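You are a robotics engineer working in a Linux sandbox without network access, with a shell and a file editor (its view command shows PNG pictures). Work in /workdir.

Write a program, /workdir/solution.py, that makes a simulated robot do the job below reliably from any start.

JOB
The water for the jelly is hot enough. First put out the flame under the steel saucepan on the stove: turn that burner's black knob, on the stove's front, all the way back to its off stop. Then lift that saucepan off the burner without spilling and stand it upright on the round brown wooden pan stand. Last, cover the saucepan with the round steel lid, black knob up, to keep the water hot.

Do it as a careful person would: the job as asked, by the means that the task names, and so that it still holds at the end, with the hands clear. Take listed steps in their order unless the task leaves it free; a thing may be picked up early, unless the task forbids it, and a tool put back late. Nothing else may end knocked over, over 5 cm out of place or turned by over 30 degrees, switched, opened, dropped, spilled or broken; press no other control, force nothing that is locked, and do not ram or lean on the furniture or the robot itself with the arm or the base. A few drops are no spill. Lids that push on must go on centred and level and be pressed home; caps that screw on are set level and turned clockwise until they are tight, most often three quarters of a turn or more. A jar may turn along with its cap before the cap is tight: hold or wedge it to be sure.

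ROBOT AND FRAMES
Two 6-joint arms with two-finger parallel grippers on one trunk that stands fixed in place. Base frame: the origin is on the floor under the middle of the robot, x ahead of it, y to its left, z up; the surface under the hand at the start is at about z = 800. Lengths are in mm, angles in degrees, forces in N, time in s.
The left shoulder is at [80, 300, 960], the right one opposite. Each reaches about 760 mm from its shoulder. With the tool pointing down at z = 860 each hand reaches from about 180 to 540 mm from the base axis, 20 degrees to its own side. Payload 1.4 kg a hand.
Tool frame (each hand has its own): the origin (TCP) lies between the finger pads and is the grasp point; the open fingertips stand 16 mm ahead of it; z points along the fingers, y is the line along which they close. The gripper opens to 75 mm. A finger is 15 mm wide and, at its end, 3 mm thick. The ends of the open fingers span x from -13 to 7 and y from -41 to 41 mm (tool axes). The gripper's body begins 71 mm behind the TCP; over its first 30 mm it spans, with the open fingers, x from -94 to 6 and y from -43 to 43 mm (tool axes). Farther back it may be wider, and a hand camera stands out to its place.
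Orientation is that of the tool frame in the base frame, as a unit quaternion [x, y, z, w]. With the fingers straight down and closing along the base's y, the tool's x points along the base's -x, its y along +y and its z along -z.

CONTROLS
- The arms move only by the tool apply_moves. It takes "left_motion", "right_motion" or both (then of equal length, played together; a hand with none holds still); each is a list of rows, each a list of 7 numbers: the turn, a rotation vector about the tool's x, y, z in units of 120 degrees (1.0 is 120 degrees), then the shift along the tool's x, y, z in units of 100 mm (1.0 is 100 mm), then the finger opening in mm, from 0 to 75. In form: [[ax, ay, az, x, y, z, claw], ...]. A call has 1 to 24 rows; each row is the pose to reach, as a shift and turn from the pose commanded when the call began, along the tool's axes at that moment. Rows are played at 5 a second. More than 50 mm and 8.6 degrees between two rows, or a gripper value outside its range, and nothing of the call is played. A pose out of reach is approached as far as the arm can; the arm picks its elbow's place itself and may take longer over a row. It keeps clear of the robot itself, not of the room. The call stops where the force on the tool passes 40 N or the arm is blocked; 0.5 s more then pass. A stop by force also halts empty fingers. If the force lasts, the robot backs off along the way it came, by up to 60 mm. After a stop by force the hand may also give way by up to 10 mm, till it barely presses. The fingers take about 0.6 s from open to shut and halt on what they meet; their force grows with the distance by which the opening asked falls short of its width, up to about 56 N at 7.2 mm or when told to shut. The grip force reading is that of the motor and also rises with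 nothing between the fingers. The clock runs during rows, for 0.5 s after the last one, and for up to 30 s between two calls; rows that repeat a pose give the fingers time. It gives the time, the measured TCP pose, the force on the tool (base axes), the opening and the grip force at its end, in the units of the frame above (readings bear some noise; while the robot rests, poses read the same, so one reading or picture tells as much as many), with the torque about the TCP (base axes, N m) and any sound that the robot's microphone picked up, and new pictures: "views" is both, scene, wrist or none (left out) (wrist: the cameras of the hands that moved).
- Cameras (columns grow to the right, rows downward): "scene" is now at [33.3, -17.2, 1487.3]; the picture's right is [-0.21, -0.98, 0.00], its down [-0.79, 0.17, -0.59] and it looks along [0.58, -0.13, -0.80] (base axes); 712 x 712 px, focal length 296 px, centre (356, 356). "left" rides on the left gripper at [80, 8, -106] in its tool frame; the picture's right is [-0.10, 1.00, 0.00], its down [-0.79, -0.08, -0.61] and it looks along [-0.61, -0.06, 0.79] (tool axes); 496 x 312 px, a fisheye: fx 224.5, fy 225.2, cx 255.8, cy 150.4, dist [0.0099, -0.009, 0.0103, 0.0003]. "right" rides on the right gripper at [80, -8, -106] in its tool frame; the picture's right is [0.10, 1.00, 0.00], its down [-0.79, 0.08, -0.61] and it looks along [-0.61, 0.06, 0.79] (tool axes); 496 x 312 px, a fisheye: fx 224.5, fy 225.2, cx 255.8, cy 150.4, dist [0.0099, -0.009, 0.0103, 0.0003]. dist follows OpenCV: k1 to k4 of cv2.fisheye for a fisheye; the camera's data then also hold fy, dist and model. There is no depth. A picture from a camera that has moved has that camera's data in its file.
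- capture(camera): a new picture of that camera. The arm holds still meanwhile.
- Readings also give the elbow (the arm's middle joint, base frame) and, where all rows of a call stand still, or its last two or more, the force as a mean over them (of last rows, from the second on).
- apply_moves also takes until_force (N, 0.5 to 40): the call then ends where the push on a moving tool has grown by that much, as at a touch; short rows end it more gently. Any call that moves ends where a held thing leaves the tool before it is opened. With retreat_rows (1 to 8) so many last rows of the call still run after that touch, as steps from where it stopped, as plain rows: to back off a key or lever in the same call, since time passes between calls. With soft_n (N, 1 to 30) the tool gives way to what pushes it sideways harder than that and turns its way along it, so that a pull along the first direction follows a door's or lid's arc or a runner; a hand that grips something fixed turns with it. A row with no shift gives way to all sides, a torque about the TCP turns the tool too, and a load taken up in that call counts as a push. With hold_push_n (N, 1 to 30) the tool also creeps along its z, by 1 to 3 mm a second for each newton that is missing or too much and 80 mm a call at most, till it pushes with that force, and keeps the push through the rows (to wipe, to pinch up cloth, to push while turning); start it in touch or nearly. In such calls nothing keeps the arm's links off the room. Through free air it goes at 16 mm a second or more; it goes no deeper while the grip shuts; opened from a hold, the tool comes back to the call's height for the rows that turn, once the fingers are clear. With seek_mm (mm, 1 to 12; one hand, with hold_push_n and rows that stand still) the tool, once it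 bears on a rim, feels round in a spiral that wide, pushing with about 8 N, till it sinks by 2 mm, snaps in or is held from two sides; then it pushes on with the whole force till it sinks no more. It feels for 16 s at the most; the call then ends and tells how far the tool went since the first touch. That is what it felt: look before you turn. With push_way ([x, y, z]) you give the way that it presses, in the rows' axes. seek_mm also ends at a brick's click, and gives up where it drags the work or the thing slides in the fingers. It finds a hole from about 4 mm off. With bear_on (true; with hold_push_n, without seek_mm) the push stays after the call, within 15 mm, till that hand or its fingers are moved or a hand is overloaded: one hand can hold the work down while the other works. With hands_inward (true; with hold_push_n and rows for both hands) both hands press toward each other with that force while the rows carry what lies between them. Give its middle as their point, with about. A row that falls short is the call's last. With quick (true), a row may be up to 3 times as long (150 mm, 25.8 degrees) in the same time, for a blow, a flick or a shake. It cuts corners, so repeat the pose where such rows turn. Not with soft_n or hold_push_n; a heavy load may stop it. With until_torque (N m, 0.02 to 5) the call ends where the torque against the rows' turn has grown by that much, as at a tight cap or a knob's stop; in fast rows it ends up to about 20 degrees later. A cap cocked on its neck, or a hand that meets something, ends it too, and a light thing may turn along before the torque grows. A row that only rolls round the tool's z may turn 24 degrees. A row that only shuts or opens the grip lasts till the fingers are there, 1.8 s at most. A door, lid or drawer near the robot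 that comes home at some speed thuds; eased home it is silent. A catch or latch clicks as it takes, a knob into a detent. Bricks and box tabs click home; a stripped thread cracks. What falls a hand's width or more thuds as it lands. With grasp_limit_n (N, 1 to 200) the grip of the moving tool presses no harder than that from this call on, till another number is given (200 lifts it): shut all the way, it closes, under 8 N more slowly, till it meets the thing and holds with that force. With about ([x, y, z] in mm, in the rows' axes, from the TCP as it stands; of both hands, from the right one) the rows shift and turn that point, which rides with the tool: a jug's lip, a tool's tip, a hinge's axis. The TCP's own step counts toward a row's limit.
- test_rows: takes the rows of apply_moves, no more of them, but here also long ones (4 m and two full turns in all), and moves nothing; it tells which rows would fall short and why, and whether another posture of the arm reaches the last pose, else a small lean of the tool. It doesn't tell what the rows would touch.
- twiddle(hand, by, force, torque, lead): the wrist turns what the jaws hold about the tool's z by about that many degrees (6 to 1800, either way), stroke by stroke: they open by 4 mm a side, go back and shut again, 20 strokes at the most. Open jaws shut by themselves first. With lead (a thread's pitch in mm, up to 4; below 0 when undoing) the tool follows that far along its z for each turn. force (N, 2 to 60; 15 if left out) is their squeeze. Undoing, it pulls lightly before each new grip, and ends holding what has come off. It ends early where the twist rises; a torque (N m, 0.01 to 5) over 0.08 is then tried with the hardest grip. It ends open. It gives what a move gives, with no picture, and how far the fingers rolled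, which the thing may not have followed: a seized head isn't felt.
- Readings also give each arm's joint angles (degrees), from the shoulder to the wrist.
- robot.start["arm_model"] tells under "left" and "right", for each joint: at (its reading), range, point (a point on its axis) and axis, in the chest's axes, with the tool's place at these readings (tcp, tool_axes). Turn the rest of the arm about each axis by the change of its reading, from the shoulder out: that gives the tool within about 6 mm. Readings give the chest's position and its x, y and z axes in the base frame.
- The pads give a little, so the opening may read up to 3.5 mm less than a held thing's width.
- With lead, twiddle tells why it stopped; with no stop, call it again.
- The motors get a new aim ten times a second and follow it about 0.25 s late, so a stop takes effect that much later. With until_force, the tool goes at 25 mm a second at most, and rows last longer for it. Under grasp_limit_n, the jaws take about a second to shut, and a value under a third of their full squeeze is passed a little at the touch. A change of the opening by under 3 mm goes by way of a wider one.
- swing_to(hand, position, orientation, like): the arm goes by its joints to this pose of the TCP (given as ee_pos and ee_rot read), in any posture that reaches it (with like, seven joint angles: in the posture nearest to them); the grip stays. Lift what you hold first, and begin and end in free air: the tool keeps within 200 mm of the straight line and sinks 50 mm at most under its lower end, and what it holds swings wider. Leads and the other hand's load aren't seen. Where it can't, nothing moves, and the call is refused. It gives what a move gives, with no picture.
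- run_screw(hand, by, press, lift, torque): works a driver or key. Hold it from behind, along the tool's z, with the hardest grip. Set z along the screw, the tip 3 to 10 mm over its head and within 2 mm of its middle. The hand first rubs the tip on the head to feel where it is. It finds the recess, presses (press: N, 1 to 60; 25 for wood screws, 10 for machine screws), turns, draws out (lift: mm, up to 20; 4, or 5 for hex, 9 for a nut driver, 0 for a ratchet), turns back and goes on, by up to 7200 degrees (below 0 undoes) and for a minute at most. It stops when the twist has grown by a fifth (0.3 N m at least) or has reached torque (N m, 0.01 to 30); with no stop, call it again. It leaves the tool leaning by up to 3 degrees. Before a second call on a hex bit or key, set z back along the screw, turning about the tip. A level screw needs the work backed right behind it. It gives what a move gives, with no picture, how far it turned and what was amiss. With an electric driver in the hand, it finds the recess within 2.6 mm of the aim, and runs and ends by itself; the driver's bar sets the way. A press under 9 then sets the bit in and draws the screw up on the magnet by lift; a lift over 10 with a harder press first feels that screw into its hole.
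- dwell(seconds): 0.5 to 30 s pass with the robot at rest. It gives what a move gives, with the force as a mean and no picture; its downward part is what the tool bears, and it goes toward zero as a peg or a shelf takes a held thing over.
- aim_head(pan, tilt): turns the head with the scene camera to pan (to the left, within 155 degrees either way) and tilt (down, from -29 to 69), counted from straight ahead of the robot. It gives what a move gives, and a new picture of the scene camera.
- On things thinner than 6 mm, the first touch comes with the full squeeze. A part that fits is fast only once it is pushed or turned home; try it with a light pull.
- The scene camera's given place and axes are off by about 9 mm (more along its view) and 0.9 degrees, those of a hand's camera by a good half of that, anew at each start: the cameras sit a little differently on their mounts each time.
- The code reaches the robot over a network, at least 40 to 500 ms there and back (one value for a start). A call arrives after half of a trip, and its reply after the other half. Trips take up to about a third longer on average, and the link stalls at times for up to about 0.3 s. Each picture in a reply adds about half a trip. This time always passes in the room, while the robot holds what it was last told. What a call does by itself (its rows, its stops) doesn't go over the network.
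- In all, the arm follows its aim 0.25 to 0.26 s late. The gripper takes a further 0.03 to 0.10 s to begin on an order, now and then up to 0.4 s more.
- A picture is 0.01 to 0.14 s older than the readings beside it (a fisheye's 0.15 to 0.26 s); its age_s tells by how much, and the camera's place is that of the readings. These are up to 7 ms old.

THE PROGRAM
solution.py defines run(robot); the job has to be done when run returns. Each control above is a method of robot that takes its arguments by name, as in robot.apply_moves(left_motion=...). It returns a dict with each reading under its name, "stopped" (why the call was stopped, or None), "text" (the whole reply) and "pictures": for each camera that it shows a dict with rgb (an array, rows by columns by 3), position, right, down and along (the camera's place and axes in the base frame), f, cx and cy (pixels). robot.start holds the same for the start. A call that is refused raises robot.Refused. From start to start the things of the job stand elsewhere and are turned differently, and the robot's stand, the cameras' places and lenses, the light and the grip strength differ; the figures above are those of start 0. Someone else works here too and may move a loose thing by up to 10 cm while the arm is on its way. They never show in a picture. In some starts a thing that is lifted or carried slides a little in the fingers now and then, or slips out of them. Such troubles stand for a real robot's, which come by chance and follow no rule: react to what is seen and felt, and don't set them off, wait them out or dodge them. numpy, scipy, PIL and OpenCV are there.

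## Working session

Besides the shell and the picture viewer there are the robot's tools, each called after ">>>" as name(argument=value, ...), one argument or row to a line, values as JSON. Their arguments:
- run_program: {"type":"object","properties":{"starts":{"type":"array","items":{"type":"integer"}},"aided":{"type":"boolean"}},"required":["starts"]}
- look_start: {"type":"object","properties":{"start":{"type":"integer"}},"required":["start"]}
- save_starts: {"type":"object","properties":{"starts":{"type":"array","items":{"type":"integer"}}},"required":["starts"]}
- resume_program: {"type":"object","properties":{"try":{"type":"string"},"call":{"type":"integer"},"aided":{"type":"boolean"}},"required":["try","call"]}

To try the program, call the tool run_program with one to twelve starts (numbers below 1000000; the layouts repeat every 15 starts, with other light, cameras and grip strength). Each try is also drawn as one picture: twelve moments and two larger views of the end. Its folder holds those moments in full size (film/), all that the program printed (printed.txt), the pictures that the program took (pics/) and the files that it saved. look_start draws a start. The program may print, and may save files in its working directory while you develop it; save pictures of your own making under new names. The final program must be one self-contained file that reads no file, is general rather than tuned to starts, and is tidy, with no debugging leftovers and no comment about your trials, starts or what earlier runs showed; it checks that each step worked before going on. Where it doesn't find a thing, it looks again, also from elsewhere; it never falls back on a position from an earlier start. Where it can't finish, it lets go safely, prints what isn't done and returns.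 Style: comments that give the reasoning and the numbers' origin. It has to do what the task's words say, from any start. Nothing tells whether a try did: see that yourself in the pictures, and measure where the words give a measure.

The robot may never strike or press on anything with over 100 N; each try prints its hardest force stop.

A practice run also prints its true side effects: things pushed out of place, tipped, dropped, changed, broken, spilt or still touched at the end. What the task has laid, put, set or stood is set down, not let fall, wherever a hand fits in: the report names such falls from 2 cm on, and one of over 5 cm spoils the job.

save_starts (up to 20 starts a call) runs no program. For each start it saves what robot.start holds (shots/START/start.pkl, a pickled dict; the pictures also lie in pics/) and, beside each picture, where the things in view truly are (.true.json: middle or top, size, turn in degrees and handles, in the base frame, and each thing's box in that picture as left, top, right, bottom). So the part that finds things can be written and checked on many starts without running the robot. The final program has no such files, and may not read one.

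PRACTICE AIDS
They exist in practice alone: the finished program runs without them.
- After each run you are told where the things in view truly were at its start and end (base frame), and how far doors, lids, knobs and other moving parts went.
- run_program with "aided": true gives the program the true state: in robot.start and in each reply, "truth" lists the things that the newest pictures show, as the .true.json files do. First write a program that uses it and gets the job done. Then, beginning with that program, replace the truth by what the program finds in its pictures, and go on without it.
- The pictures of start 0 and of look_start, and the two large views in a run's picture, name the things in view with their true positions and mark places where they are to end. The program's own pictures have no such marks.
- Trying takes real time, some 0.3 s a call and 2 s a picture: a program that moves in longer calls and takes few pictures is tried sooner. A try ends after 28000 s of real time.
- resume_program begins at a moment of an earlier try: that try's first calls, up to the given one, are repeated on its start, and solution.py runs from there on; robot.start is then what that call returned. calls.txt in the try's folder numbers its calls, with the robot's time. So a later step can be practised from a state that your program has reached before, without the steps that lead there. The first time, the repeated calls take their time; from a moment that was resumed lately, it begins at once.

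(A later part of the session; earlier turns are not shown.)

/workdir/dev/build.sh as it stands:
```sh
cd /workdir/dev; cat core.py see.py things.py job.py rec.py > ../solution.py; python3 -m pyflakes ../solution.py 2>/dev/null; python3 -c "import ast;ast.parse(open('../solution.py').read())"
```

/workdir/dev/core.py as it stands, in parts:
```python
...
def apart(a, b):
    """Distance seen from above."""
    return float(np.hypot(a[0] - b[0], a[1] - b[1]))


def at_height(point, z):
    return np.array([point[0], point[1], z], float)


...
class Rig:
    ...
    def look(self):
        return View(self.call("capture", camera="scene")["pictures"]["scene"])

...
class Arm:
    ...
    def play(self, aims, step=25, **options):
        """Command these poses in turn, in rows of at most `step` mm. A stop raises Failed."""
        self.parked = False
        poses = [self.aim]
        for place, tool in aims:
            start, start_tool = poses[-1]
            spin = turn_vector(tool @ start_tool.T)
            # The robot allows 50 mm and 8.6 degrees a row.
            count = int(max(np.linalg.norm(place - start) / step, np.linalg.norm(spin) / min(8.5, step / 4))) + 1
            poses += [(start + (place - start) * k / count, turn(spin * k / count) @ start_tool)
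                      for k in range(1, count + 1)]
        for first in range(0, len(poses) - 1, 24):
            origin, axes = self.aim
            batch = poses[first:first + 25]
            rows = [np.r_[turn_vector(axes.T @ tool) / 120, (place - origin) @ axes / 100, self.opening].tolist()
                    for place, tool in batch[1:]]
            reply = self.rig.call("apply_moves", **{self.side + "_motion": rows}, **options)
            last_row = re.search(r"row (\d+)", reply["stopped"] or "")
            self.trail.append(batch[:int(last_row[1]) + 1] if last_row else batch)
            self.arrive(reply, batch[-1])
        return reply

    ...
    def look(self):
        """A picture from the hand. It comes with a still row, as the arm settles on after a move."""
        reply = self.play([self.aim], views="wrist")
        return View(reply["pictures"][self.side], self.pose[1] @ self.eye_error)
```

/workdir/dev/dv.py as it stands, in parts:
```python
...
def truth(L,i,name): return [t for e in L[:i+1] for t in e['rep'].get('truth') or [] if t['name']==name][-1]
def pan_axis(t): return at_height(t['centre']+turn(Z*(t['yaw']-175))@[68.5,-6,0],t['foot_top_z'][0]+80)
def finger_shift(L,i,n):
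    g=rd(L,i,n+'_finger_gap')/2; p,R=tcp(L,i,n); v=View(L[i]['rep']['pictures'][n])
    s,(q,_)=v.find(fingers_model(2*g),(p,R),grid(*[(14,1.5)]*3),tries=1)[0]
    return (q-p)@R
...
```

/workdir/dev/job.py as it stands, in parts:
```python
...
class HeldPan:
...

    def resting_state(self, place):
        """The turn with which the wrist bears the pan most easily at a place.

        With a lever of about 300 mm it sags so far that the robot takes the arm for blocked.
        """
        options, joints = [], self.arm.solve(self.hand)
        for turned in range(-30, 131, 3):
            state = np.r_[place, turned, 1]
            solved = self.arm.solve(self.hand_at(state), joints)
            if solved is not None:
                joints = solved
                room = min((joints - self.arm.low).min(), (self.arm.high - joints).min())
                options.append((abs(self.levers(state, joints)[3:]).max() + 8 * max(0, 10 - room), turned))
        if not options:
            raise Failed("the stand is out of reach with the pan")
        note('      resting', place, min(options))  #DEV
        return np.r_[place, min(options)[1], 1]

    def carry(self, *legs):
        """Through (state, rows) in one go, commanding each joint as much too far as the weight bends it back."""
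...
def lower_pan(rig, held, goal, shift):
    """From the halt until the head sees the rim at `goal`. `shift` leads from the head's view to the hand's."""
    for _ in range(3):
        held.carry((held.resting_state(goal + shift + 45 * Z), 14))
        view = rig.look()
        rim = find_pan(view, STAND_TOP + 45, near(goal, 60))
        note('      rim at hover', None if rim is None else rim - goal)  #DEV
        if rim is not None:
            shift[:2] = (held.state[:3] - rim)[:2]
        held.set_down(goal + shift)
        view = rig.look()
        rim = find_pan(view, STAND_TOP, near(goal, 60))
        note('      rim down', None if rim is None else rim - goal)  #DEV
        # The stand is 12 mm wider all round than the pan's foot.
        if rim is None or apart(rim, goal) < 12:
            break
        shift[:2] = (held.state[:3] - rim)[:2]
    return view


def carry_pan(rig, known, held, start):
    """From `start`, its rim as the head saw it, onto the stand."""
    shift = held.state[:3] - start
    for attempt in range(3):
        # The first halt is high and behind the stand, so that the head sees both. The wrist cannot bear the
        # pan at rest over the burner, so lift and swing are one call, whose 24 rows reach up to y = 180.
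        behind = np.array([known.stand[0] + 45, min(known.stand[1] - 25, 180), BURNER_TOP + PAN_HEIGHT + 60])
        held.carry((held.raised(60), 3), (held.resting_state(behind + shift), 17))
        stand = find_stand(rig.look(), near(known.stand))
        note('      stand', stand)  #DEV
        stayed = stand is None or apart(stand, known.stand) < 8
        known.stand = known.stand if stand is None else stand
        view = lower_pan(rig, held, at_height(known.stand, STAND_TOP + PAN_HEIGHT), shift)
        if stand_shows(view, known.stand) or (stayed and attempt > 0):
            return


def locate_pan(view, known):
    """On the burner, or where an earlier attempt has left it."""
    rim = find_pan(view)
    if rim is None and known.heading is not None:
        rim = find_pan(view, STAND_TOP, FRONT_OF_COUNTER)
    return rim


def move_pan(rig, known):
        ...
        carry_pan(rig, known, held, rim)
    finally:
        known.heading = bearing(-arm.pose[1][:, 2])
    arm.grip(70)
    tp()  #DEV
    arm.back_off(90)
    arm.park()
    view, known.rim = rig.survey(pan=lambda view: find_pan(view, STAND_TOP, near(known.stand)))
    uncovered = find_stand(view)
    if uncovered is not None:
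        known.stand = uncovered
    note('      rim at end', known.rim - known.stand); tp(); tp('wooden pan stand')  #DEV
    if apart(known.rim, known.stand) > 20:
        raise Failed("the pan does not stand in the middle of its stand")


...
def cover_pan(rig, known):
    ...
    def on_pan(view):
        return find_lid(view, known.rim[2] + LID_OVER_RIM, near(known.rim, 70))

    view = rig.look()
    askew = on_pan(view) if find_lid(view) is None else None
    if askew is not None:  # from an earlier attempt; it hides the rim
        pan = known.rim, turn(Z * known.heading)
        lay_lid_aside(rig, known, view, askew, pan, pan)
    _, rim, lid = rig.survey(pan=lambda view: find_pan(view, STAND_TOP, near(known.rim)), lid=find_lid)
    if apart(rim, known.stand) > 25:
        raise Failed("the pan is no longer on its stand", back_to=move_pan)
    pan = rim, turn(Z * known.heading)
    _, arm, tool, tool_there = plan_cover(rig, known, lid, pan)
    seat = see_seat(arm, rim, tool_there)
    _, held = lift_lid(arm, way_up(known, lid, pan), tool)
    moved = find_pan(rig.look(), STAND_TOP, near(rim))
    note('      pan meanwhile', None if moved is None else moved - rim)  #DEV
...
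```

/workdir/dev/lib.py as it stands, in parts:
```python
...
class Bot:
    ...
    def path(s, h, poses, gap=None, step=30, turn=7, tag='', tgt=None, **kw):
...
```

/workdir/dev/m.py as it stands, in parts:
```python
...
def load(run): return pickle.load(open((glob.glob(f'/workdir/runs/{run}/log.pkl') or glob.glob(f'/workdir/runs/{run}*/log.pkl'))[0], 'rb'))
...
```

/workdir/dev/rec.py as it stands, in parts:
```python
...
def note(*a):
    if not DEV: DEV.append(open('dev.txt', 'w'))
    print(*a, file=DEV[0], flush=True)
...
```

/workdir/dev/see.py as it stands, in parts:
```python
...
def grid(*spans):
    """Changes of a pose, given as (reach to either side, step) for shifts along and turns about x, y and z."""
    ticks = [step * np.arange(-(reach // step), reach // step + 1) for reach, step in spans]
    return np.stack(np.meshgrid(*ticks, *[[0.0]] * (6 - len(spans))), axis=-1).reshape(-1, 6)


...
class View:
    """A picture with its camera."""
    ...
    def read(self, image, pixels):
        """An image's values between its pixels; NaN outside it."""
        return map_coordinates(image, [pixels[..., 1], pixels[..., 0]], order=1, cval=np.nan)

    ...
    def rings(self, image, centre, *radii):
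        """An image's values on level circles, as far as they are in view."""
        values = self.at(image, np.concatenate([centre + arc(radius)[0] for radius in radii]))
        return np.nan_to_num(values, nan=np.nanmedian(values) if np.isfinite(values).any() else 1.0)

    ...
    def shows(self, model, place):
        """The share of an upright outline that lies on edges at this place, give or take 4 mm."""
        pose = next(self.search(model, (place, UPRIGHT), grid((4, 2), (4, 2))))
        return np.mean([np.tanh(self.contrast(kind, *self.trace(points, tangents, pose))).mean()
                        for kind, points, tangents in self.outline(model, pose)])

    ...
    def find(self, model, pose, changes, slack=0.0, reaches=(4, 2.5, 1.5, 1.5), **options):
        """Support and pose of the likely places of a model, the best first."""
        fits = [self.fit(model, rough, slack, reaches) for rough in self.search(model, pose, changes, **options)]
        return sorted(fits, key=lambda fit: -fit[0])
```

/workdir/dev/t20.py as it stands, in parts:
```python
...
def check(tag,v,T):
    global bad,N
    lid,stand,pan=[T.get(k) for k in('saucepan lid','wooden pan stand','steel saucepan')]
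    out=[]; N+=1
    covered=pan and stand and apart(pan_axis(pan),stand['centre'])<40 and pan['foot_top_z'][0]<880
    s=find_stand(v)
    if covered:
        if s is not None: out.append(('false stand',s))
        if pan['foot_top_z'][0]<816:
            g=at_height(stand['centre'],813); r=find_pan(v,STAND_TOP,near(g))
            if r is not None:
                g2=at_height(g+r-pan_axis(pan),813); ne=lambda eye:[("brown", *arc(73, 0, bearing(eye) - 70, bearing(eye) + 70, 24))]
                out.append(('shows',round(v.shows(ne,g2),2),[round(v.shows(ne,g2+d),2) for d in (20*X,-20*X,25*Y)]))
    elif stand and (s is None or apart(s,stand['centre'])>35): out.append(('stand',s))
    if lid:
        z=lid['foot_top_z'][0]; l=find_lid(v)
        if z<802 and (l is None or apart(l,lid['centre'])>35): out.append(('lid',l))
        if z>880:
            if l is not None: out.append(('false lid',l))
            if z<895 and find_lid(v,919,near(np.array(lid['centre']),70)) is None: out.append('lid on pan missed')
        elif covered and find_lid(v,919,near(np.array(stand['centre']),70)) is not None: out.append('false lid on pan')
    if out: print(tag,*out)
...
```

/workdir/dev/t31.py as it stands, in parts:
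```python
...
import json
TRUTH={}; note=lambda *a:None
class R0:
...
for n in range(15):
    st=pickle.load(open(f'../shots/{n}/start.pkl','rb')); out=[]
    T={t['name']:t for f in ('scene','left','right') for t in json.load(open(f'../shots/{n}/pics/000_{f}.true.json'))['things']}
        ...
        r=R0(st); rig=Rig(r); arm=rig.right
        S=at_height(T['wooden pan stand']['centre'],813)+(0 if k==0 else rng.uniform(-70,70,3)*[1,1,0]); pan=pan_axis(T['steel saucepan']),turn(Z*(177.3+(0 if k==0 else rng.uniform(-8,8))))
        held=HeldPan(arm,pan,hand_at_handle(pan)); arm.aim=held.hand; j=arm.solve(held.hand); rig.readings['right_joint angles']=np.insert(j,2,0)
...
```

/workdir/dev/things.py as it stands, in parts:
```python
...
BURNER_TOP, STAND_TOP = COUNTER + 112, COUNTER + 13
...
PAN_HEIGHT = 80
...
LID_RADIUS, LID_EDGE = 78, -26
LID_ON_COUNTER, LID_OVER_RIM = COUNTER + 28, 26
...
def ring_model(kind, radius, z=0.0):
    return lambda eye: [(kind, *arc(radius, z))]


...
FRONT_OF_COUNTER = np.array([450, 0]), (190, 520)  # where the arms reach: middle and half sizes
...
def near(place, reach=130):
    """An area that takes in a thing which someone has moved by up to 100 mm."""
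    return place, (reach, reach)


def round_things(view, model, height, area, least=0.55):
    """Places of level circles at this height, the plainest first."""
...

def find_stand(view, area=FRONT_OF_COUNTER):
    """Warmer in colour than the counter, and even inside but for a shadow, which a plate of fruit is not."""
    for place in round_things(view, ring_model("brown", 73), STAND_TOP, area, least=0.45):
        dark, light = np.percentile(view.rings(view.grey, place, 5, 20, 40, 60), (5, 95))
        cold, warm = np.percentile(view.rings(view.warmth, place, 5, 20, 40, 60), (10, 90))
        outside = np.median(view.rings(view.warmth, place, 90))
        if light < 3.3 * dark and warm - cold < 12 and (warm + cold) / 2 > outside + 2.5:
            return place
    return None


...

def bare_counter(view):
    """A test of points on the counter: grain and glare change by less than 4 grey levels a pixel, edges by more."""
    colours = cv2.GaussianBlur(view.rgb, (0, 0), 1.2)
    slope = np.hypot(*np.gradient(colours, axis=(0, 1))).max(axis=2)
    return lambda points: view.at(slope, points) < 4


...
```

```bash
cd /workdir/dev; sed -i 's/^TRUTH={}; note=lambda \*a:None/TRUTH={}; note=tp=lambda *a:None/' t31.py; python3 t31.py; cat > t32.py <<'E'
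exec(open('dv.py').read())
import json,os,glob
TRUTH={}; note=lambda *a:None
tr=[];fa=[]; st=[]
def check(tag,v,T):
    lid,stand,pan=[T.get(k) for k in('saucepan lid','wooden pan stand','steel saucepan')]
    if pan and stand and apart(pan_axis(pan),stand['centre'])<45 and pan['foot_top_z'][0]<880:
        g=at_height(stand['centre'],813)
        st.append((tag,[(round(s,2),round(apart(p[0],g))) for s,p in v.find(ring_model("brown",73),(g,UPRIGHT),grid((130,4),(130,4)),tries=8,distance=30) if abs((813-v.eye[2])/(p[0][2]-v.eye[2])-1)<.07][:1]))
    if not lid: return
    for h,area in (802,FRONT_OF_COUNTER),(893,near(np.array((stand or lid)['centre']),70)):
      for place in round_things(v, ring_model("bright", 79), h, area):
        row=(np.median(v.rings(v.grey, place, 95))/np.percentile(v.rings(v.grey, place, 40, 60), 25), v.shows(ring_model("black", 15), place+26*Z))
        if apart(place,lid['centre'])<35 and abs(lid['foot_top_z'][0]+2-h)<6: tr.append(row)
        elif row[1]>.45 and row[0]<.8: fa.append((tag,h,np.round(row,2).tolist()))
for run in sys.argv[1:]:
    L=load(run); T={}; cnt={}
    for i,e in enumerate(L):
        for t in e['rep'].get('truth') or []: T[t['name']]=t
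        p=(e['rep'].get('pictures') or {}).get('scene')
        key=e['who'],e['name']; cnt[key]=cnt.get(key,0)+1
        if p is not None and i>0 and cnt[key]<=2: check(f'{run[2:]}:{i}',View(p),T)
for n in range(20):
    s=pickle.load(open(f'../shots/{n}/start.pkl','rb')); check(f's{n}',View(s['pictures']['scene']),{t['name']:t for t in json.load(open(f'../shots/{n}/pics/000_scene.true.json'))['things']})
tr=np.array(tr); print(len(tr),'ratio',np.round(np.sort(tr[:,0])[-6:],2).tolist(),'knob',np.round(np.sort(tr[:,1])[:8],2).tolist()); print(fa); print([x[1] for x in st])
E
python3 t32.py 015_start0 015_start7 015_start3 014_start7 014_start0 2>&1 | cut -c1-900
```

```text
0 24r 84>90 L165 | 24r 84>90 L165 | 24r 87>90 L165 | 24r 75>81 L166 | 24r 90>96 L165 | 24r 90>93 L166 | 24r 72>78 L164
1 24r 60>66 L177 | 24r 69>75 L169 | 24r 78>84 L159 | 24r 60>66 L167 | 24r 66>105 L312 | 24r 72>78 L164 | 24r 57>60 L163
2 24r 90>96 L166 | 24r 87>99 L160 | 24r 99>111 L165 | 24r 90>99 L167 | 24r 84>87 L167 | 24r 87>90 L165 | 24r 90>102 L167
3 24r 90>105 L162 | 24r 96>108 L166 | 24r 81>93 L213 | 24r 93>105 L164 | 24r 93>105 L166 | 24r 96>108 L166 | 24r 90>102 L165
4 24r 63>66 L161 | 24r 60>66 L168 | 24r 60>63 L162 | 24r 66>69 L167 | 24r 66>69 L164 | 24r 75>78 L165 | 24r 60>66 L169
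5 24r 75>78 L165 | 24r 84>87 L167 | 24r 78>81 L162 | 24r 72>75 L169 | 24r 75>78 L163 | 24r 81>87 L166 | 24r 81>87 L163
6 24r 90>96 L163 | 24r 87>96 L164 | 24r 87>93 L168 | 24r 90>99 L165 | 24r 87>90 L167 | 24r 90>99 L165 | 24r 81>84 L168
7 24r 90>96 L161 | 24r 93>108 L166 | 24r 90>93 L165 | 24r 96>102 L167 | 24r 81>87 L164 | 24r 96>102 L163 | 24r 87>93 L165
8 24r 75>81 L163 | 24r 81>87 L168 | 24r 81>84 L167 | 24r 72>75 L168 | 24r 84>87 L168 | 24r 63>66 L165 | 24r 78>84 L166
9 24r 87>90 L167 | 24r 84>87 L167 | 24r 90>99 L161 | 24r 96>102 L160 | 24r 84>90 L167 | 24r 84>93 L161 | 24r 96>102 L165
10 24r 90>96 L167 | 24r 90>96 L160 | 24r 96>102 L165 | 24r 99>105 L164 | 24r 93>102 L168 | 24r 90>96 L168 | 24r 99>108 L167
11 24r 90>96 L159 | 24r 75>81 L167 | 24r 90>93 L165 | 24r 99>108 L165 | 24r 93>102 L166 | 24r 84>90 L167 | 24r 87>96 L165
12 24r 81>87 L166 | 24r 93>96 L162 | 24r 84>90 L166 | 24r 93>96 L168 | 24r 84>90 L163 | 24r 84>90 L162 | 24r 72>75 L168
13 24r 87>93 L166 | 24r 78>81 L167 | 24r 96>99 L165 | 24r 93>96 L167 | 24r 90>93 L164 | 24r 81>87 L166 | 24r 78>81 L163
14 24r 78>81 L165 | 24r 66>69 L165 | 24r 84>90 L167 | 24r 78>81 L167 | 24r 75>81 L163 | 24r 75>78 L166 | 24r 87>90 L164
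64 ratio [0.3400000035762787, 0.3499999940395355, 0.3499999940395355, 0.36000001430511475, 0.3799999952316284, 1.059999942779541] knob [0.4399999976158142, 0.8700000047683716, 0.9399999976158142, 0.9599999785423279, 0.9599999785423279, 0.9700000286102295, 0.9700000286102295, 0.9700000286102295]
[('5_start7:89', 893, [0.5099999904632568, 0.4699999988079071]), ('5_start7:120', 802, [0.550000011920929, 0.800000011920929]), ('4_start7:66', 802, [0.7200000286102295, 0.46000000834465027]), ('4_start7:66', 893, [0.4699999988079071, 0.4699999988079071]), ('4_start7:68', 802, [0.5699999928474426, 0.800000011920929]), ('4_start7:72', 802, [0.5400000214576721, 0.7900000214576721]), ('4_start7:73', 802, [0.550000011920929, 0.8100000023841858]), ('4_start0:64', 802, [0.7400000095367432, 0.47999998927116394])]
[[(0.37, 23)], [(0.34, 22)], [(0.35, 10)], [(0.39, 7)], [(0.37, 8)], [(0.38, 9)], [(0.35, 6)], [(0.34, 11)], [(0.55, 22)], [(0.35, 15)], [(0.36, 19)], [(0.27, 113)], [(0.27, 104)], [(0.23, 106)], [(0.52, 12)], [(0.63, 28)], [(0.39, 21)], [(0.37, 21)], [(0.35, 17)], [(0.35, 17)], [(0.28, 109)], [(0.41, 27)], [(0.37, 12)], [(0.37, 12)], [(0.37, 9)]]
```

```bash
cd /workdir/dev; python3 - <<'E'
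s=open('see.py').read()
open('see.py','w').write(s)
s=open('things.py').read()
a=s.index('def find_stand('); b=s.index('def bare_counter')
s=s[:a]+'''def brown_discs(view, area):
    """Warmer in colour than the counter. Half of the outline will do, so the pan may hide the rest."""
    return round_things(view, ring_model("brown", 73), STAND_TOP, area, least=0.45)


def find_stand(view):
    """A brown disc that is even inside but for a shadow, which a plate of fruit is not."""
    for place in brown_discs(view, FRONT_OF_COUNTER):
        dark, light = np.percentile(view.rings(view.grey, place, 5, 20, 40, 60), (5, 95))
        cold, warm = np.percentile(view.rings(view.warmth, place, 5, 20, 40, 60), (10, 90))
        outside = np.median(view.rings(view.warmth, place, 90))
        if light < 3.3 * dark and warm - cold < 12 and (warm + cold) / 2 > outside + 2.5:
            return place
    return None


def follow_stand(view, stand, beyond=0):
    """Where the stand is now, if it shows more than `beyond` mm from its last place; else that place."""
    place = next(brown_discs(view, near(stand)), stand)
    note('      stand', place - stand)  #DEV
    return place if apart(place, stand) > beyond else stand


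def find_lid(view, height=LID_ON_COUNTER, area=FRONT_OF_COUNTER, pan=None):
    """A bright disc with a darker knob over its middle, not to be mixed up with the open pan. Gives the knob."""
    for place in round_things(view, ring_model("bright", LID_RADIUS + 1), height + LID_EDGE, area):
        knob, steel = place - LID_EDGE * Z, np.percentile(view.rings(view.grey, place, 40, 60), 25)
        bright = steel > 1.6 * np.median(view.rings(view.grey, place, 95))
        if bright and view.shows(ring_model("black", 15), knob) > 0.7 and (pan is None or apart(place, pan) > 120):
            return knob
    return None


'''+s[b:]
open('things.py','w').write(s)
s=open('job.py').read()
s=s.replace('''    def resting_state(self, place):''','''    def resting_state(self, place, turns=range(-30, 131, 3)):''')
s=s.replace('''        for turned in range(-30, 131, 3):
''','''        for turned in turns:
''')
s=s.replace('''held.carry((held.resting_state(goal + shift + 45 * Z), 14))''','''held.carry((held.resting_state(goal + shift + 45 * Z, held.state[3] + np.arange(-21, 22, 3)), 14))''')
a=s.index('        stand = find_stand(rig.look(), near(known.stand))'); b=s.index('def locate_pan(')
s=s[:a]+'''        stand = follow_stand(rig.look(), known.stand)
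        view = lower_pan(rig, held, at_height(stand, STAND_TOP + PAN_HEIGHT), shift)
        # Under the pan so little of the stand shows that its place is up to 30 mm off.
        known.stand = follow_stand(view, stand, beyond=40)
        if known.stand is stand:
            return


'''+s[b:]
s=s.replace('    for attempt in range(3):\n        # The first halt','    for _ in range(3):\n        # The first halt')
s=s.replace('''    uncovered = find_stand(view)
    if uncovered is not None:
        known.stand = uncovered
''','''    known.stand = follow_stand(view, known.stand, beyond=40)
''')
s=s.replace('''    view = rig.look()
    askew = on_pan(view) if find_lid(view) is None else None
''','''    def on_counter(view):
        return find_lid(view, pan=known.rim)

    view = rig.look()
    askew = on_pan(view) if on_counter(view) is None else None
''').replace('near(known.rim)), lid=find_lid)','near(known.rim)), lid=on_counter)')
open('job.py','w').write(s)
E
sh build.sh; cat > show.sh <<'E'
# compact dev log
awk '/STOP/ || /sound/ || !/^ *[0-9]+ t=/ {sub(/^ +/,""); print n": "$0} /^ *[0-9]+ t=/ {n=$1}' /workdir/runs/$1/dev.txt | cut -c1-150
E
cat > brief.py <<'E'
# one line per run: key measures
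import sys,re,glob,os
for d in sorted(glob.glob(f'/workdir/runs/{sys.argv[1]}_*'),key=lambda d:int(d.split('start')[-1])):
    t=open(d+'/dev.txt').read(); g=lambda p:re.findall(p,t); c=lambda x:re.sub(r'\s+',' ',x).replace('[ ','[')
    fits=[float(x) for x in g(r'fit \[([\d.]+)')]
    print(os.path.basename(d)[4:],'eye',g(r'eye .*\] ([\d.]+)'),'strokes',len(g('knob gap')),'minfit',sorted(fits)[:2],'aside',[c(x) for x in g(r'aside (.*)')],'plan',g(r'plan (.*)')[-1:],'hover',[c(x) for x in g(r'rim at hover (.*)')],'end',[c(x) for x in g(r'rim at end (.*)')],'laid',[c(x)[:22] for x in g(r'laid (.*)')],'lid',[c(x) for x in g(r'lid at end (.*)')],g('MISHAP (.*)'),g('STOP (.*)'))
E
```

```text
(no output)
```

>>> run_program(
  starts=[3,5,9,10],
  aided=true,
)

```text
start 3: the program ran to its end; ended at 252 s after 190 calls; force stops 0; side effects: none; picture: runs/016_start3/film.png
truly, at the start (base frame, mm): left burner knob middle [579.0, 53.0, 856.0], turned to 90.0 degrees (shut 0.0, open 140.0); steel saucepan middle [697.0, 56.0, 970.0], turned 175.0 degrees; wooden pan stand middle [418.0, 345.0, 807.0], turned -20.0 degrees; saucepan lid middle [464.0, 108.0, 816.0], turned 175.0 degrees; blue measuring spoon middle [444.0, -144.0, 808.0], turned 7.0 degrees; right burner knob middle [579.0, -302.0, 856.0], turned to 0.0 degrees (shut 0.0, open 140.0); round cake mould middle [645.0, 365.0, 829.0], turned -90.0 degrees; banana slice middle [596.0, 568.0, 818.0], turned -41.0 degrees; tea towel middle [448.0, -638.0, 803.0], its own corners [[281.0, -524.0, 801.0], [283.0, -529.0, 803.0], [290.0, -528.0, 804.0], [294.0, -528.0, 806.0]], 26% lying open; banana slice middle [596.0, 569.0, 809.0], turned -35.0 degrees; spoilt banana slice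 middle [634.0, 540.0, 809.0], turned 96.0 degrees; drip tray middle [757.0, -301.0, 884.0], turned -90.0 degrees; burner head middle [757.0, -301.0, 884.0], turned -90.0 degrees; pan support middle [757.0, -301.0, 901.0], turned -90.0 degrees; mango cube middle [654.0, 563.0, 825.0], turned -153.0 degrees; mango cube middle [654.0, 561.0, 812.0], turned -151.0 degrees
truly, at the end (base frame, mm): left burner knob middle [579.0, 53.0, 856.0], turned to 0.0 degrees (shut 0.0, open 140.0); steel saucepan middle [425.0, 282.0, 871.0], turned -83.0 degrees; wooden pan stand middle [418.0, 345.0, 806.0], turned -20.0 degrees; saucepan lid middle [419.0, 351.0, 907.0], turned -157.0 degrees; tea towel middle [448.0, -638.0, 803.0], its own corners [[281.0, -524.0, 801.0], [283.0, -529.0, 803.0], [290.0, -528.0, 804.0], [294.0, -528.0, 806.0]], 26% lying open; banana slice middle [596.0, 568.0, 818.0], turned -41.0 degrees; banana slice middle [596.0, 569.0, 809.0], turned -35.0 degrees; banana slice middle [592.0, 613.0, 818.0], turned -84.0 degrees; banana slice middle [593.0, 611.0, 809.0], turned -76.0 degrees; right burner knob middle [579.0, -302.0, 856.0], turned to 0.0 degrees (shut 0.0, open 140.0); banana slice middle [602.0, 647.0, 818.0], turned 30.0 degrees; banana slice middle [602.0, 647.0, 809.0], turned 21.0 degrees; banana slice middle [627.0, 593.0, 816.0], turned -34.0 degrees; spoilt banana slice middle [634.0, 540.0, 809.0], turned 96.0 degrees; mango cube middle [654.0, 563.0, 825.0], turned -153.0 degrees; mango cube middle [654.0, 561.0, 812.0], turned -151.0 degrees
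truly, parts that move: left burner knob turns from 0 (shut) to 140 (open) degrees: 90 at the start, -0 to 90.2 on the way, 0 at the end; right burner knob turns from 0 (shut) to 140 (open) degrees: 0 at the start, 0 to 0 on the way, 0 at the end; right crockery cupboard door turns from 0 (shut) to 108 (open) degrees: 0 at the start, 0 to 0 on the way, 0 at the end
Mishap: the left hand does not see the lid
Mishap: the left arm stopped in row 1 (left hand): the held thing left the tool; the commanded pose is now the measured one
Done: the flame is out, and the pan stands covered on its stand.

start 5: the program ran to its end; ended at 295 s after 243 calls; force stops 0; side effects: none; picture: runs/016_start5/film.png
truly, at the start (base frame, mm): left burner knob middle [529.0, 53.0, 856.0], turned to 90.0 degrees (shut 0.0, open 140.0); steel saucepan middle [647.0, 56.0, 970.0], turned 175.0 degrees; wooden pan stand middle [424.0, 79.0, 807.0], turned -102.0 degrees; saucepan lid middle [346.0, -119.0, 816.0], turned 100.0 degrees; blue measuring spoon middle [394.0, -315.0, 808.0], turned 7.0 degrees; right burner knob middle [529.0, -302.0, 856.0], turned to 0.0 degrees (shut 0.0, open 140.0); round cake mould middle [595.0, 365.0, 829.0], turned -90.0 degrees; drip tray middle [707.0, -301.0, 884.0], turned -90.0 degrees; burner head middle [707.0, -301.0, 884.0], turned -90.0 degrees; pan support middle [707.0, -301.0, 901.0], turned -90.0 degrees; banana slice middle [546.0, 568.0, 818.0], turned -41.0 degrees; spoilt banana slice middle [584.0, 540.0, 809.0], turned 96.0 degrees; banana slice middle [546.0, 569.0, 809.0], turned -35.0 degrees; mango cube middle [604.0, 563.0, 825.0], turned -153.0 degrees; mango cube middle [604.0, 561.0, 812.0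], turned -151.0 degrees; mango cube middle [632.0, 541.0, 827.0], turned -113.0 degrees
truly, at the end (base frame, mm): left burner knob middle [529.0, 53.0, 856.0], turned to 0.0 degrees (shut 0.0, open 140.0); steel saucepan middle [400.0, 13.0, 871.0], turned -110.0 degrees; wooden pan stand middle [424.0, 79.0, 806.0], turned -102.0 degrees; saucepan lid middle [310.0, -169.0, 816.0], turned 100.0 degrees; tea towel middle [398.0, -638.0, 803.0], its own corners [[231.0, -524.0, 801.0], [233.0, -529.0, 803.0], [240.0, -528.0, 804.0], [244.0, -528.0, 806.0]], 26% lying open; blue measuring spoon middle [394.0, -315.0, 808.0], turned 7.0 degrees; banana slice middle [546.0, 568.0, 818.0], turned -41.0 degrees; banana slice middle [542.0, 613.0, 818.0], turned -84.0 degrees; banana slice middle [543.0, 611.0, 809.0], turned -76.0 degrees; banana slice middle [552.0, 647.0, 818.0], turned 30.0 degrees; right burner knob middle [529.0, -302.0, 856.0], turned to 0.0 degrees (shut 0.0, open 140.0); banana slice middle [577.0, 593.0, 816.0], turned -34.0 degrees; spoilt banana slice middle [584.0, 540.0, 809.0], turned 96.0 degrees; mango cube middle [604.0, 563.0, 825.0], turned -153.0 degrees; mango cube middle [604.0, 561.0, 812.0], turned -151.0 degrees; mango cube middle [608.0, 590.0, 826.0], turned 87.0 degrees
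truly, parts that move: left burner knob turns from 0 (shut) to 140 (open) degrees: 90 at the start, -0 to 90.1 on the way, 0 at the end; right burner knob turns from 0 (shut) to 140 (open) degrees: 0 at the start, 0 to 0 on the way, 0 at the end
Mishap: the left hand does not see the lid
Mishap: the fingers have missed the lid's knob
Mishap: the fingers have missed the lid's knob
Mishap: the fingers have missed the lid's knob
Mishap: the fingers have missed the lid's knob
Mishap: the fingers have missed the lid's knob
Not done: covering the pan

start 9: the program ran to its end; ended at 706 s after 394 calls; force stops 0; side effects: none; picture: runs/016_start9/film.png
truly, at the start (base frame, mm): left burner knob middle [579.0, 3.0, 856.0], turned to 90.0 degrees (shut 0.0, open 140.0); steel saucepan middle [697.0, 6.0, 970.0], turned 175.0 degrees; wooden pan stand middle [456.0, 198.0, 807.0], turned -5.0 degrees; saucepan lid middle [405.0, 12.0, 816.0], turned 168.0 degrees; blue measuring spoon middle [401.0, -232.0, 808.0], turned 7.0 degrees; right burner knob middle [579.0, -352.0, 856.0], turned to 0.0 degrees (shut 0.0, open 140.0); round cake mould middle [645.0, 315.0, 829.0], turned -90.0 degrees; banana slice middle [596.0, 518.0, 818.0], turned -41.0 degrees; banana slice middle [596.0, 519.0, 809.0], turned -35.0 degrees; spoilt banana slice middle [634.0, 490.0, 809.0], turned 96.0 degrees; banana slice middle [592.0, 563.0, 818.0], turned -84.0 degrees; banana slice middle [593.0, 561.0, 809.0], turned -76.0 degrees; banana slice middle [627.0, 543.0, 816.0], turned -34.0 degrees; mango cube middle [658.0, 540.0, 826.0], turned 87.0 degrees; drip tray middle [757.0, -351.0, 884.0], turned -90.0 degrees; burner head middle [757.0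, -351.0, 884.0], turned -90.0 degrees
truly, at the end (base frame, mm): left burner knob middle [579.0, 3.0, 856.0], turned to 0.0 degrees (shut 0.0, open 140.0); steel saucepan middle [455.0, 138.0, 871.0], turned -95.0 degrees; wooden pan stand middle [456.0, 202.0, 806.0], turned -5.0 degrees; saucepan lid middle [386.0, -99.0, 816.0], turned 157.0 degrees; tea towel middle [448.0, -688.0, 803.0], its own corners [[281.0, -574.0, 801.0], [283.0, -579.0, 803.0], [290.0, -578.0, 804.0], [294.0, -578.0, 806.0]], 26% lying open; blue measuring spoon middle [401.0, -232.0, 808.0], turned 7.0 degrees; right burner knob middle [579.0, -352.0, 856.0], turned to 0.0 degrees (shut 0.0, open 140.0); banana slice middle [596.0, 518.0, 818.0], turned -41.0 degrees; banana slice middle [592.0, 563.0, 818.0], turned -84.0 degrees; banana slice middle [596.0, 519.0, 809.0], turned -35.0 degrees; banana slice middle [593.0, 561.0, 809.0], turned -76.0 degrees; banana slice middle [602.0, 597.0, 818.0], turned 30.0 degrees; banana slice middle [627.0, 543.0, 816.0], turned -34.0 degrees; spoilt banana slice middle [634.0, 490.0, 809.0], turned 96.0 degrees; mango cube middle [654.0, 513.0, 825.0], turned -153.0 degrees; kiwi slice middle [643.0, 592.0, 813.0], turned 170.0 degrees
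truly, parts that move: left burner knob turns from 0 (shut) to 140 (open) degrees: 90 at the start, -0 to 90 on the way, 0 at the end; right burner knob turns from 0 (shut) to 140 (open) degrees: 0 at the start, 0 to 0 on the way, 0 at the end; right crockery cupboard door turns from 0 (shut) to 108 (open) degrees: 0 at the start, 0 to 0 on the way, 0 at the end
Mishap: the pan does not stand in the middle of its stand
Mishap: the pan does not stand in the middle of its stand
Mishap: the pan does not stand in the middle of its stand
Mishap: the pan does not stand in the middle of its stand
Mishap: the pan does not stand in the middle of its stand
Mishap: the pan does not stand in the middle of its stand
Not done: standing the pan on its stand; covering the pan

start 10: the program ran to its end; ended at 175 s after 115 calls; force stops 0; side effects: none; picture: runs/016_start10/film.png
truly, at the start (base frame, mm): left burner knob middle [579.0, 3.0, 856.0], turned to 90.0 degrees (shut 0.0, open 140.0); steel saucepan middle [697.0, 6.0, 970.0], turned 175.0 degrees; wooden pan stand middle [349.0, 198.0, 807.0], turned -13.0 degrees; saucepan lid middle [470.0, -107.0, 816.0], turned 134.0 degrees; blue measuring spoon middle [444.0, -276.0, 808.0], turned 7.0 degrees; right burner knob middle [579.0, -352.0, 856.0], turned to 0.0 degrees (shut 0.0, open 140.0); round cake mould middle [645.0, 315.0, 829.0], turned -90.0 degrees; banana slice middle [596.0, 518.0, 818.0], turned -41.0 degrees; banana slice middle [596.0, 519.0, 809.0], turned -35.0 degrees; banana slice middle [592.0, 563.0, 818.0], turned -84.0 degrees; banana slice middle [593.0, 561.0, 809.0], turned -76.0 degrees; banana slice middle [627.0, 543.0, 816.0], turned -34.0 degrees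; banana slice middle [623.0, 545.0, 808.0], turned -27.0 degrees; mango cube middle [658.0, 540.0, 826.0], turned 87.0 degrees; drip tray middle [757.0, -351.0, 884.0], turned -90.0 degrees; burner head middle [757.0, -351.0, 884.0], turned -90.0 degrees
truly, at the end (base frame, mm): left burner knob middle [579.0, 3.0, 856.0], turned to 0.0 degrees (shut 0.0, open 140.0); steel saucepan middle [343.0, 130.0, 871.0], turned -86.0 degrees; wooden pan stand middle [349.0, 198.0, 806.0], turned -13.0 degrees; saucepan lid middle [339.0, 201.0, 907.0], turned 169.0 degrees; tea towel middle [448.0, -688.0, 803.0], its own corners [[281.0, -574.0, 801.0], [283.0, -579.0, 803.0], [290.0, -578.0, 804.0], [294.0, -578.0, 806.0]], 26% lying open; blue measuring spoon middle [444.0, -276.0, 808.0], turned 7.0 degrees; banana slice middle [596.0, 518.0, 818.0], turned -41.0 degrees; banana slice middle [592.0, 563.0, 818.0], turned -84.0 degrees; right burner knob middle [579.0, -352.0, 856.0], turned to 0.0 degrees (shut 0.0, open 140.0); banana slice middle [596.0, 519.0, 809.0], turned -35.0 degrees; banana slice middle [593.0, 561.0, 809.0], turned -76.0 degrees; banana slice middle [602.0, 597.0, 818.0], turned 30.0 degrees; banana slice middle [627.0, 543.0, 816.0], turned -34.0 degrees; spoilt banana slice middle [634.0, 490.0, 809.0], turned 96.0 degrees; mango cube middle [654.0, 513.0, 825.0], turned -153.0 degrees; mango cube middle [658.0, 540.0, 826.0], turned 87.0 degrees
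truly, parts that move: left burner knob turns from 0 (shut) to 140 (open) degrees: 90 at the start, -0 to 90 on the way, 0 at the end; right burner knob turns from 0 (shut) to 140 (open) degrees: 0 at the start, 0 to 0 on the way, 0 at the end
Done: the flame is out, and the pan stands covered on its stand.
```

```bash
cd /workdir/dev; sh show.sh 016_start5 | grep -vE ': (fit|knob|pan in tool|resting|state|eye|flame)' | sed -n '3,48p' | cut -c1-130; grep -m2 -B7 "MISHAP the fingers" ../runs/016_start5/dev.txt | grep -v " fit" | sed 's/cover_pan>//; s/apply_moves//; s/^ *//' | cut -c1-130
```

```text
46: plan -34 right [(40, 31), (40, 46)]
46: plan 20 left [(55, -56), (55, -8)]
46: plan 20 left [(55, -8), (55, -32)]
46: aside [334.2 260.  828. ]
53: MISHAP the left hand does not see the lid
59: plan 11 right [(50, 26), (50, 46)]
70: TRUE pan axis [715.8  49.9] handle [ 566.   57. 1006.] tilt 0 yaw 175.0 z [912.0, 1027.0]
71: TRUE pan axis [455.   54.3] handle [ 402.  -86. 1066.] tilt 5 yaw -113.0 z [952.0, 1094.0]
72: stand [ 0.2  0.2 -0. ]
73: TRUE pan axis [413.1  75.7] handle [370. -68. 959.] tilt 4 yaw -109.0 z [848.0, 984.0]
74: rim at hover [-11.2  -4.1  45. ]
75: TRUE pan axis [424.6  78.9] handle [379. -64. 909.] tilt 1 yaw -110.0 z [813.0, 931.0]
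76: rim down [2.3 1.7 0. ]
76: stand [0. 0. 0.]
77: TRUE pan axis [424.6  77.9] handle [379. -65. 907.] tilt 0 yaw -110.0 z [813.0, 928.0]
81: stand [0. 0. 0.]
81: rim at end [ 1.3  1.1 80. ]
81: TRUE pan axis [424.6  77.9] handle [379. -65. 907.] tilt 0 yaw -110.0 z [813.0, 928.0]
81: TRUE wooden pan stand [424.0, 79.0, 806.0] 0 [800.0, 813.0]
83: plan 12 right [(50, 26), (50, 46)]
87: seat [416.8  78.8 902.7] [ 1.5 -3.3 56.9]
90: seat [417.3  77.9 903. ] [ 1.8 -3.2 56.9]
106: lid in tool [ 29.5  15.3 140.5] [ 1.3 -2.8 56.9]
106: TRUE saucepan lid [310.0, -169.0, 816.0] 0 [800.0, 833.0]
110: MISHAP the fingers have missed the lid's knob
115: plan 12 right [(50, 26), (50, 46)]
119: seat [416.7  79.3 902.9] [ 1.4 -3.4 56.9]
122: seat [417.1  78.3 902.8] [ 1.7 -3.2 56.9]
138: lid in tool [ 29.3  16.4 140.9] [ 1.3 -2.8 56.9]
138: TRUE saucepan lid [310.0, -169.0, 816.0] 0 [800.0, 833.0]
142: MISHAP the fingers have missed the lid's knob
147: plan 12 right [(50, 26), (50, 46)]
151: seat [418.   78.  902.9] [ 1.5 -3.2 56.9]
154: seat [418.4  76.6 902.7] [ 1.8 -3.3 56.9]
170: lid in tool [ 29.7  15.5 140.8] [ 1.5 -2.7 56.9]
170: TRUE saucepan lid [310.0, -169.0, 816.0] 0 [800.0, 833.0]
174: MISHAP the fingers have missed the lid's knob
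179: plan 12 right [(50, 26), (50, 46)]
183: seat [417.   79.3 903. ] [ 1.5 -3.4 56.9]
187: seat [417.3  77.6 903.2] [ 1.7 -3.3 56.9]
203: lid in tool [ 30.1  15.8 140.1] [ 1.3 -2.6 56.9]
203: TRUE saucepan lid [310.0, -169.0, 816.0] 0 [800.0, 833.0]
207: MISHAP the fingers have missed the lid's knob
212: plan 12 right [(50, 26), (50, 46)]
218: seat [416.5  79.1 902.8] [ 1.5 -3.5 56.9]
220: seat [417.3  78.3 902.7] [ 1.7 -3.2 56.9]
lid in tool [ 29.5  15.3 140.5] [ 1.3 -2.8 56.9]
TRUE saucepan lid [310.0, -169.0, 816.0] 0 [800.0, 833.0]
107 t=142.1 lift_lid>grip_lid>move  r6 p=[250.0, -208.3, 964.9] gap=60.2 F=[0.2, 0.1, 1.9]
108 t=142.9 lift_lid>grip_lid>move  r6 p=[250.0, -208.3, 964.9] gap=60.2 F=[0.3, 0.5, 1.5]
109 t=143.8 lift_lid>grip_lid>move  r6 p=[250.0, -208.3, 964.8] gap=60.2 F=[1.1, 0.9, 1.4]
110 t=147.2 lift_lid>grip_lid>grip  r3 p=[250.0, -208.4, 964.7] gap=0.0 F=[1.0, 0.5, 1.0]
MISHAP the fingers have missed the lid's knob
--
lid in tool [ 29.3  16.4 140.9] [ 1.3 -2.8 56.9]
TRUE saucepan lid [310.0, -169.0, 816.0] 0 [800.0, 833.0]
139 t=177.5 lift_lid>grip_lid>move  r6 p=[250.1, -209.4, 964.9] gap=59.5 F=[0.2, 1.3, 2.2]
140 t=178.3 lift_lid>grip_lid>move  r6 p=[250.0, -209.4, 964.8] gap=59.5 F=[1.6, 0.9, 1.6]
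141 t=179.2 lift_lid>grip_lid>move  r6 p=[250.0, -209.4, 964.8] gap=59.5 F=[0.8, 1.3, 1.4]
142 t=182.4 lift_lid>grip_lid>grip  r3 p=[249.9, -209.3, 964.7] gap=0.0 F=[0.3, -0.1, 2.0]
MISHAP the fingers have missed the lid's knob
```

```bash
cd /workdir/dev; sh show.sh 016_start9 | grep -E ': (stand|rim|TRUE pan|TRUE wood|MISHAP)' | sed -n '1,34p' | cut -c1-110
```

```text
85: TRUE pan axis [765.8  -0.1] handle [ 616.    7. 1006.] tilt 0 yaw 175.0 z [912.0, 1027.0]
86: TRUE pan axis [490.5 173. ] handle [ 473.   24. 1078.] tilt 6 yaw -99.0 z [965.0, 1110.0]
87: stand [-0.1 -0.4  0. ]
88: TRUE pan axis [448.8 198. ] handle [447.  48. 967.] tilt 6 yaw -93.0 z [855.0, 998.0]
89: rim at hover [-2.6 -0.5 45. ]
90: TRUE pan axis [450.4 196.9] handle [446.  47. 913.] tilt 3 yaw -94.0 z [811.0, 939.0]
91: rim down [-1.1  1.2  0. ]
91: stand [50.2 25.8  0. ]
92: TRUE pan axis [541.1 188.6] handle [ 521.   40. 1079.] tilt 5 yaw -100.0 z [968.0, 1110.0]
93: stand [-50.1 -25.5   0. ]
94: TRUE pan axis [458.1 198.8] handle [451.  49. 955.] tilt 7 yaw -95.0 z [838.0, 988.0]
95: rim at hover [-6.3 -5.9 45. ]
96: TRUE pan axis [462.7 201.7] handle [453.  52. 913.] tilt 4 yaw -96.0 z [811.0, 940.0]
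97: rim down [11.2  6.3  0. ]
98: TRUE pan axis [454.7 199.7] handle [445.  50. 953.] tilt 6 yaw -96.0 z [838.0, 985.0]
99: rim at hover [-10.3  -4.9  45. ]
100: TRUE pan axis [458.7 201.7] handle [449.  52. 913.] tilt 3 yaw -96.0 z [811.0, 940.0]
101: rim down [8.  4.8 0. ]
101: stand [60.8 30.5  0. ]
102: TRUE pan axis [561.3 191.9] handle [ 536.   44. 1080.] tilt 6 yaw -102.0 z [965.0, 1111.0]
103: stand [-60.5 -30.7  -0. ]
104: TRUE pan axis [469.9 202.3] handle [455.  53. 949.] tilt 8 yaw -98.0 z [828.0, 983.0]
105: rim at hover [-2.8 -5.2 45. ]
106: TRUE pan axis [470.9 205.3] handle [456.  56. 913.] tilt 3 yaw -98.0 z [811.0, 939.0]
107: rim down [19.3  9.3  0. ]
108: TRUE pan axis [455.5 200. ] handle [438.  51. 952.] tilt 6 yaw -99.0 z [837.0, 984.0]
109: rim at hover [-11.3  -5.1  45. ]
110: TRUE pan axis [463.5 202. ] handle [446.  53. 913.] tilt 3 yaw -99.0 z [811.0, 939.0]
111: rim down [10.9  6.4  0. ]
112: TRUE pan axis [454.5 200. ] handle [437.  51. 951.] tilt 6 yaw -99.0 z [834.0, 984.0]
113: rim at hover [-4.  -0.8 45. ]
114: TRUE pan axis [457.1 197.6] handle [437.  49. 913.] tilt 3 yaw -100.0 z [811.0, 939.0]
115: rim down [4.2 1.7 0. ]
115: stand [56.7 26.5  0. ]
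```

```bash
cd /workdir/dev; cat > t33.py <<'E'
exec(open('dv.py').read())
L=load('016_start5')
for i in range(91,97): print(i,L[i]['name'],L[i]['who'],L[i]['rep'].get('right_ee_pos'),L[i]['rep'].get('right_joint angles'),L[i]['kw'].get('position'), '|', L[i]['rep']['text'].split('\n')[0][:330])
print(L[0]['rep']['arm_model']['right']['range'])
print([k for k in L[94]['rep']])
E
python3 t33.py; rm -f img/a.png; python3 m.py 3 1.6 .8 016_start9:87,89,91@130,230,400,450 016_start9:101,115,$(grep "move_pan>survey" ../runs/016_start9/dev.txt | sed -n 3p | awk '{print $1}')@130,230,400,450
```

```text
91 apply_moves cover_pan>lift_lid>swing>move [412.2, 73.0, 991.1] [46.7, 28.6, 0.0, 71.8, 41.2, 90.2, 0.2] None | t: 127.2
92 swing_to cover_pan>lift_lid>swing [252.5, -207.1, 1007.9] [25.9, -41.3, 0.0, 131.1, 49.5, 90.2, -0.2] [250.29879554956432, -209.0868815586772, 1005.0] | t: 128.8
93 apply_moves cover_pan>lift_lid>swing [250.3, -208.2, 967.0] [26.0, -43.4, 0.0, 141.0, 42.1, 90.3, 0.1] None | t: 130.0
94 apply_moves cover_pan>lift_lid>see_level>see [250.4, -208.3, 966.9] [25.9, -43.4, 0.0, 141.0, 42.1, 90.3, 0.1] None | t: 130.8
95 apply_moves cover_pan>lift_lid>move [250.3, -207.9, 965.4] [26.0, -43.4, 0.0, 141.4, 41.8, 90.3, 0.1] None | t: 131.8
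96 apply_moves cover_pan>lift_lid>move [250.2, -207.9, 965.3] [26.0, -43.4, 0.0, 141.4, 41.8, 90.3, 0.1] None | t: 132.7
[[-148.0, 173.0], [-88.0, 118.0], [0.0, 0.0], [2.0, 175.0], [-88.0, 88.0], [2.0, 178.0], [-118.0, 118.0]]
['stopped', 'text', 't', 'left_ee_pos', 'left_ee_rot', 'left_wrist_force', 'left_mean force', 'left_moment', 'left_finger_gap', 'left_gripper_force', 'left_joint angles', 'left_elbow', 'right_ee_pos', 'right_ee_rot', 'right_wrist_force', 'right_mean force', 'right_moment', 'right_finger_gap', 'right_gripper_force', 'right_joint angles', 'right_elbow', "right joints allow a turn about the tool's z of", 'chest position', 'chest axes', 'head pan, tilt', 'truth', 'pictures']
```

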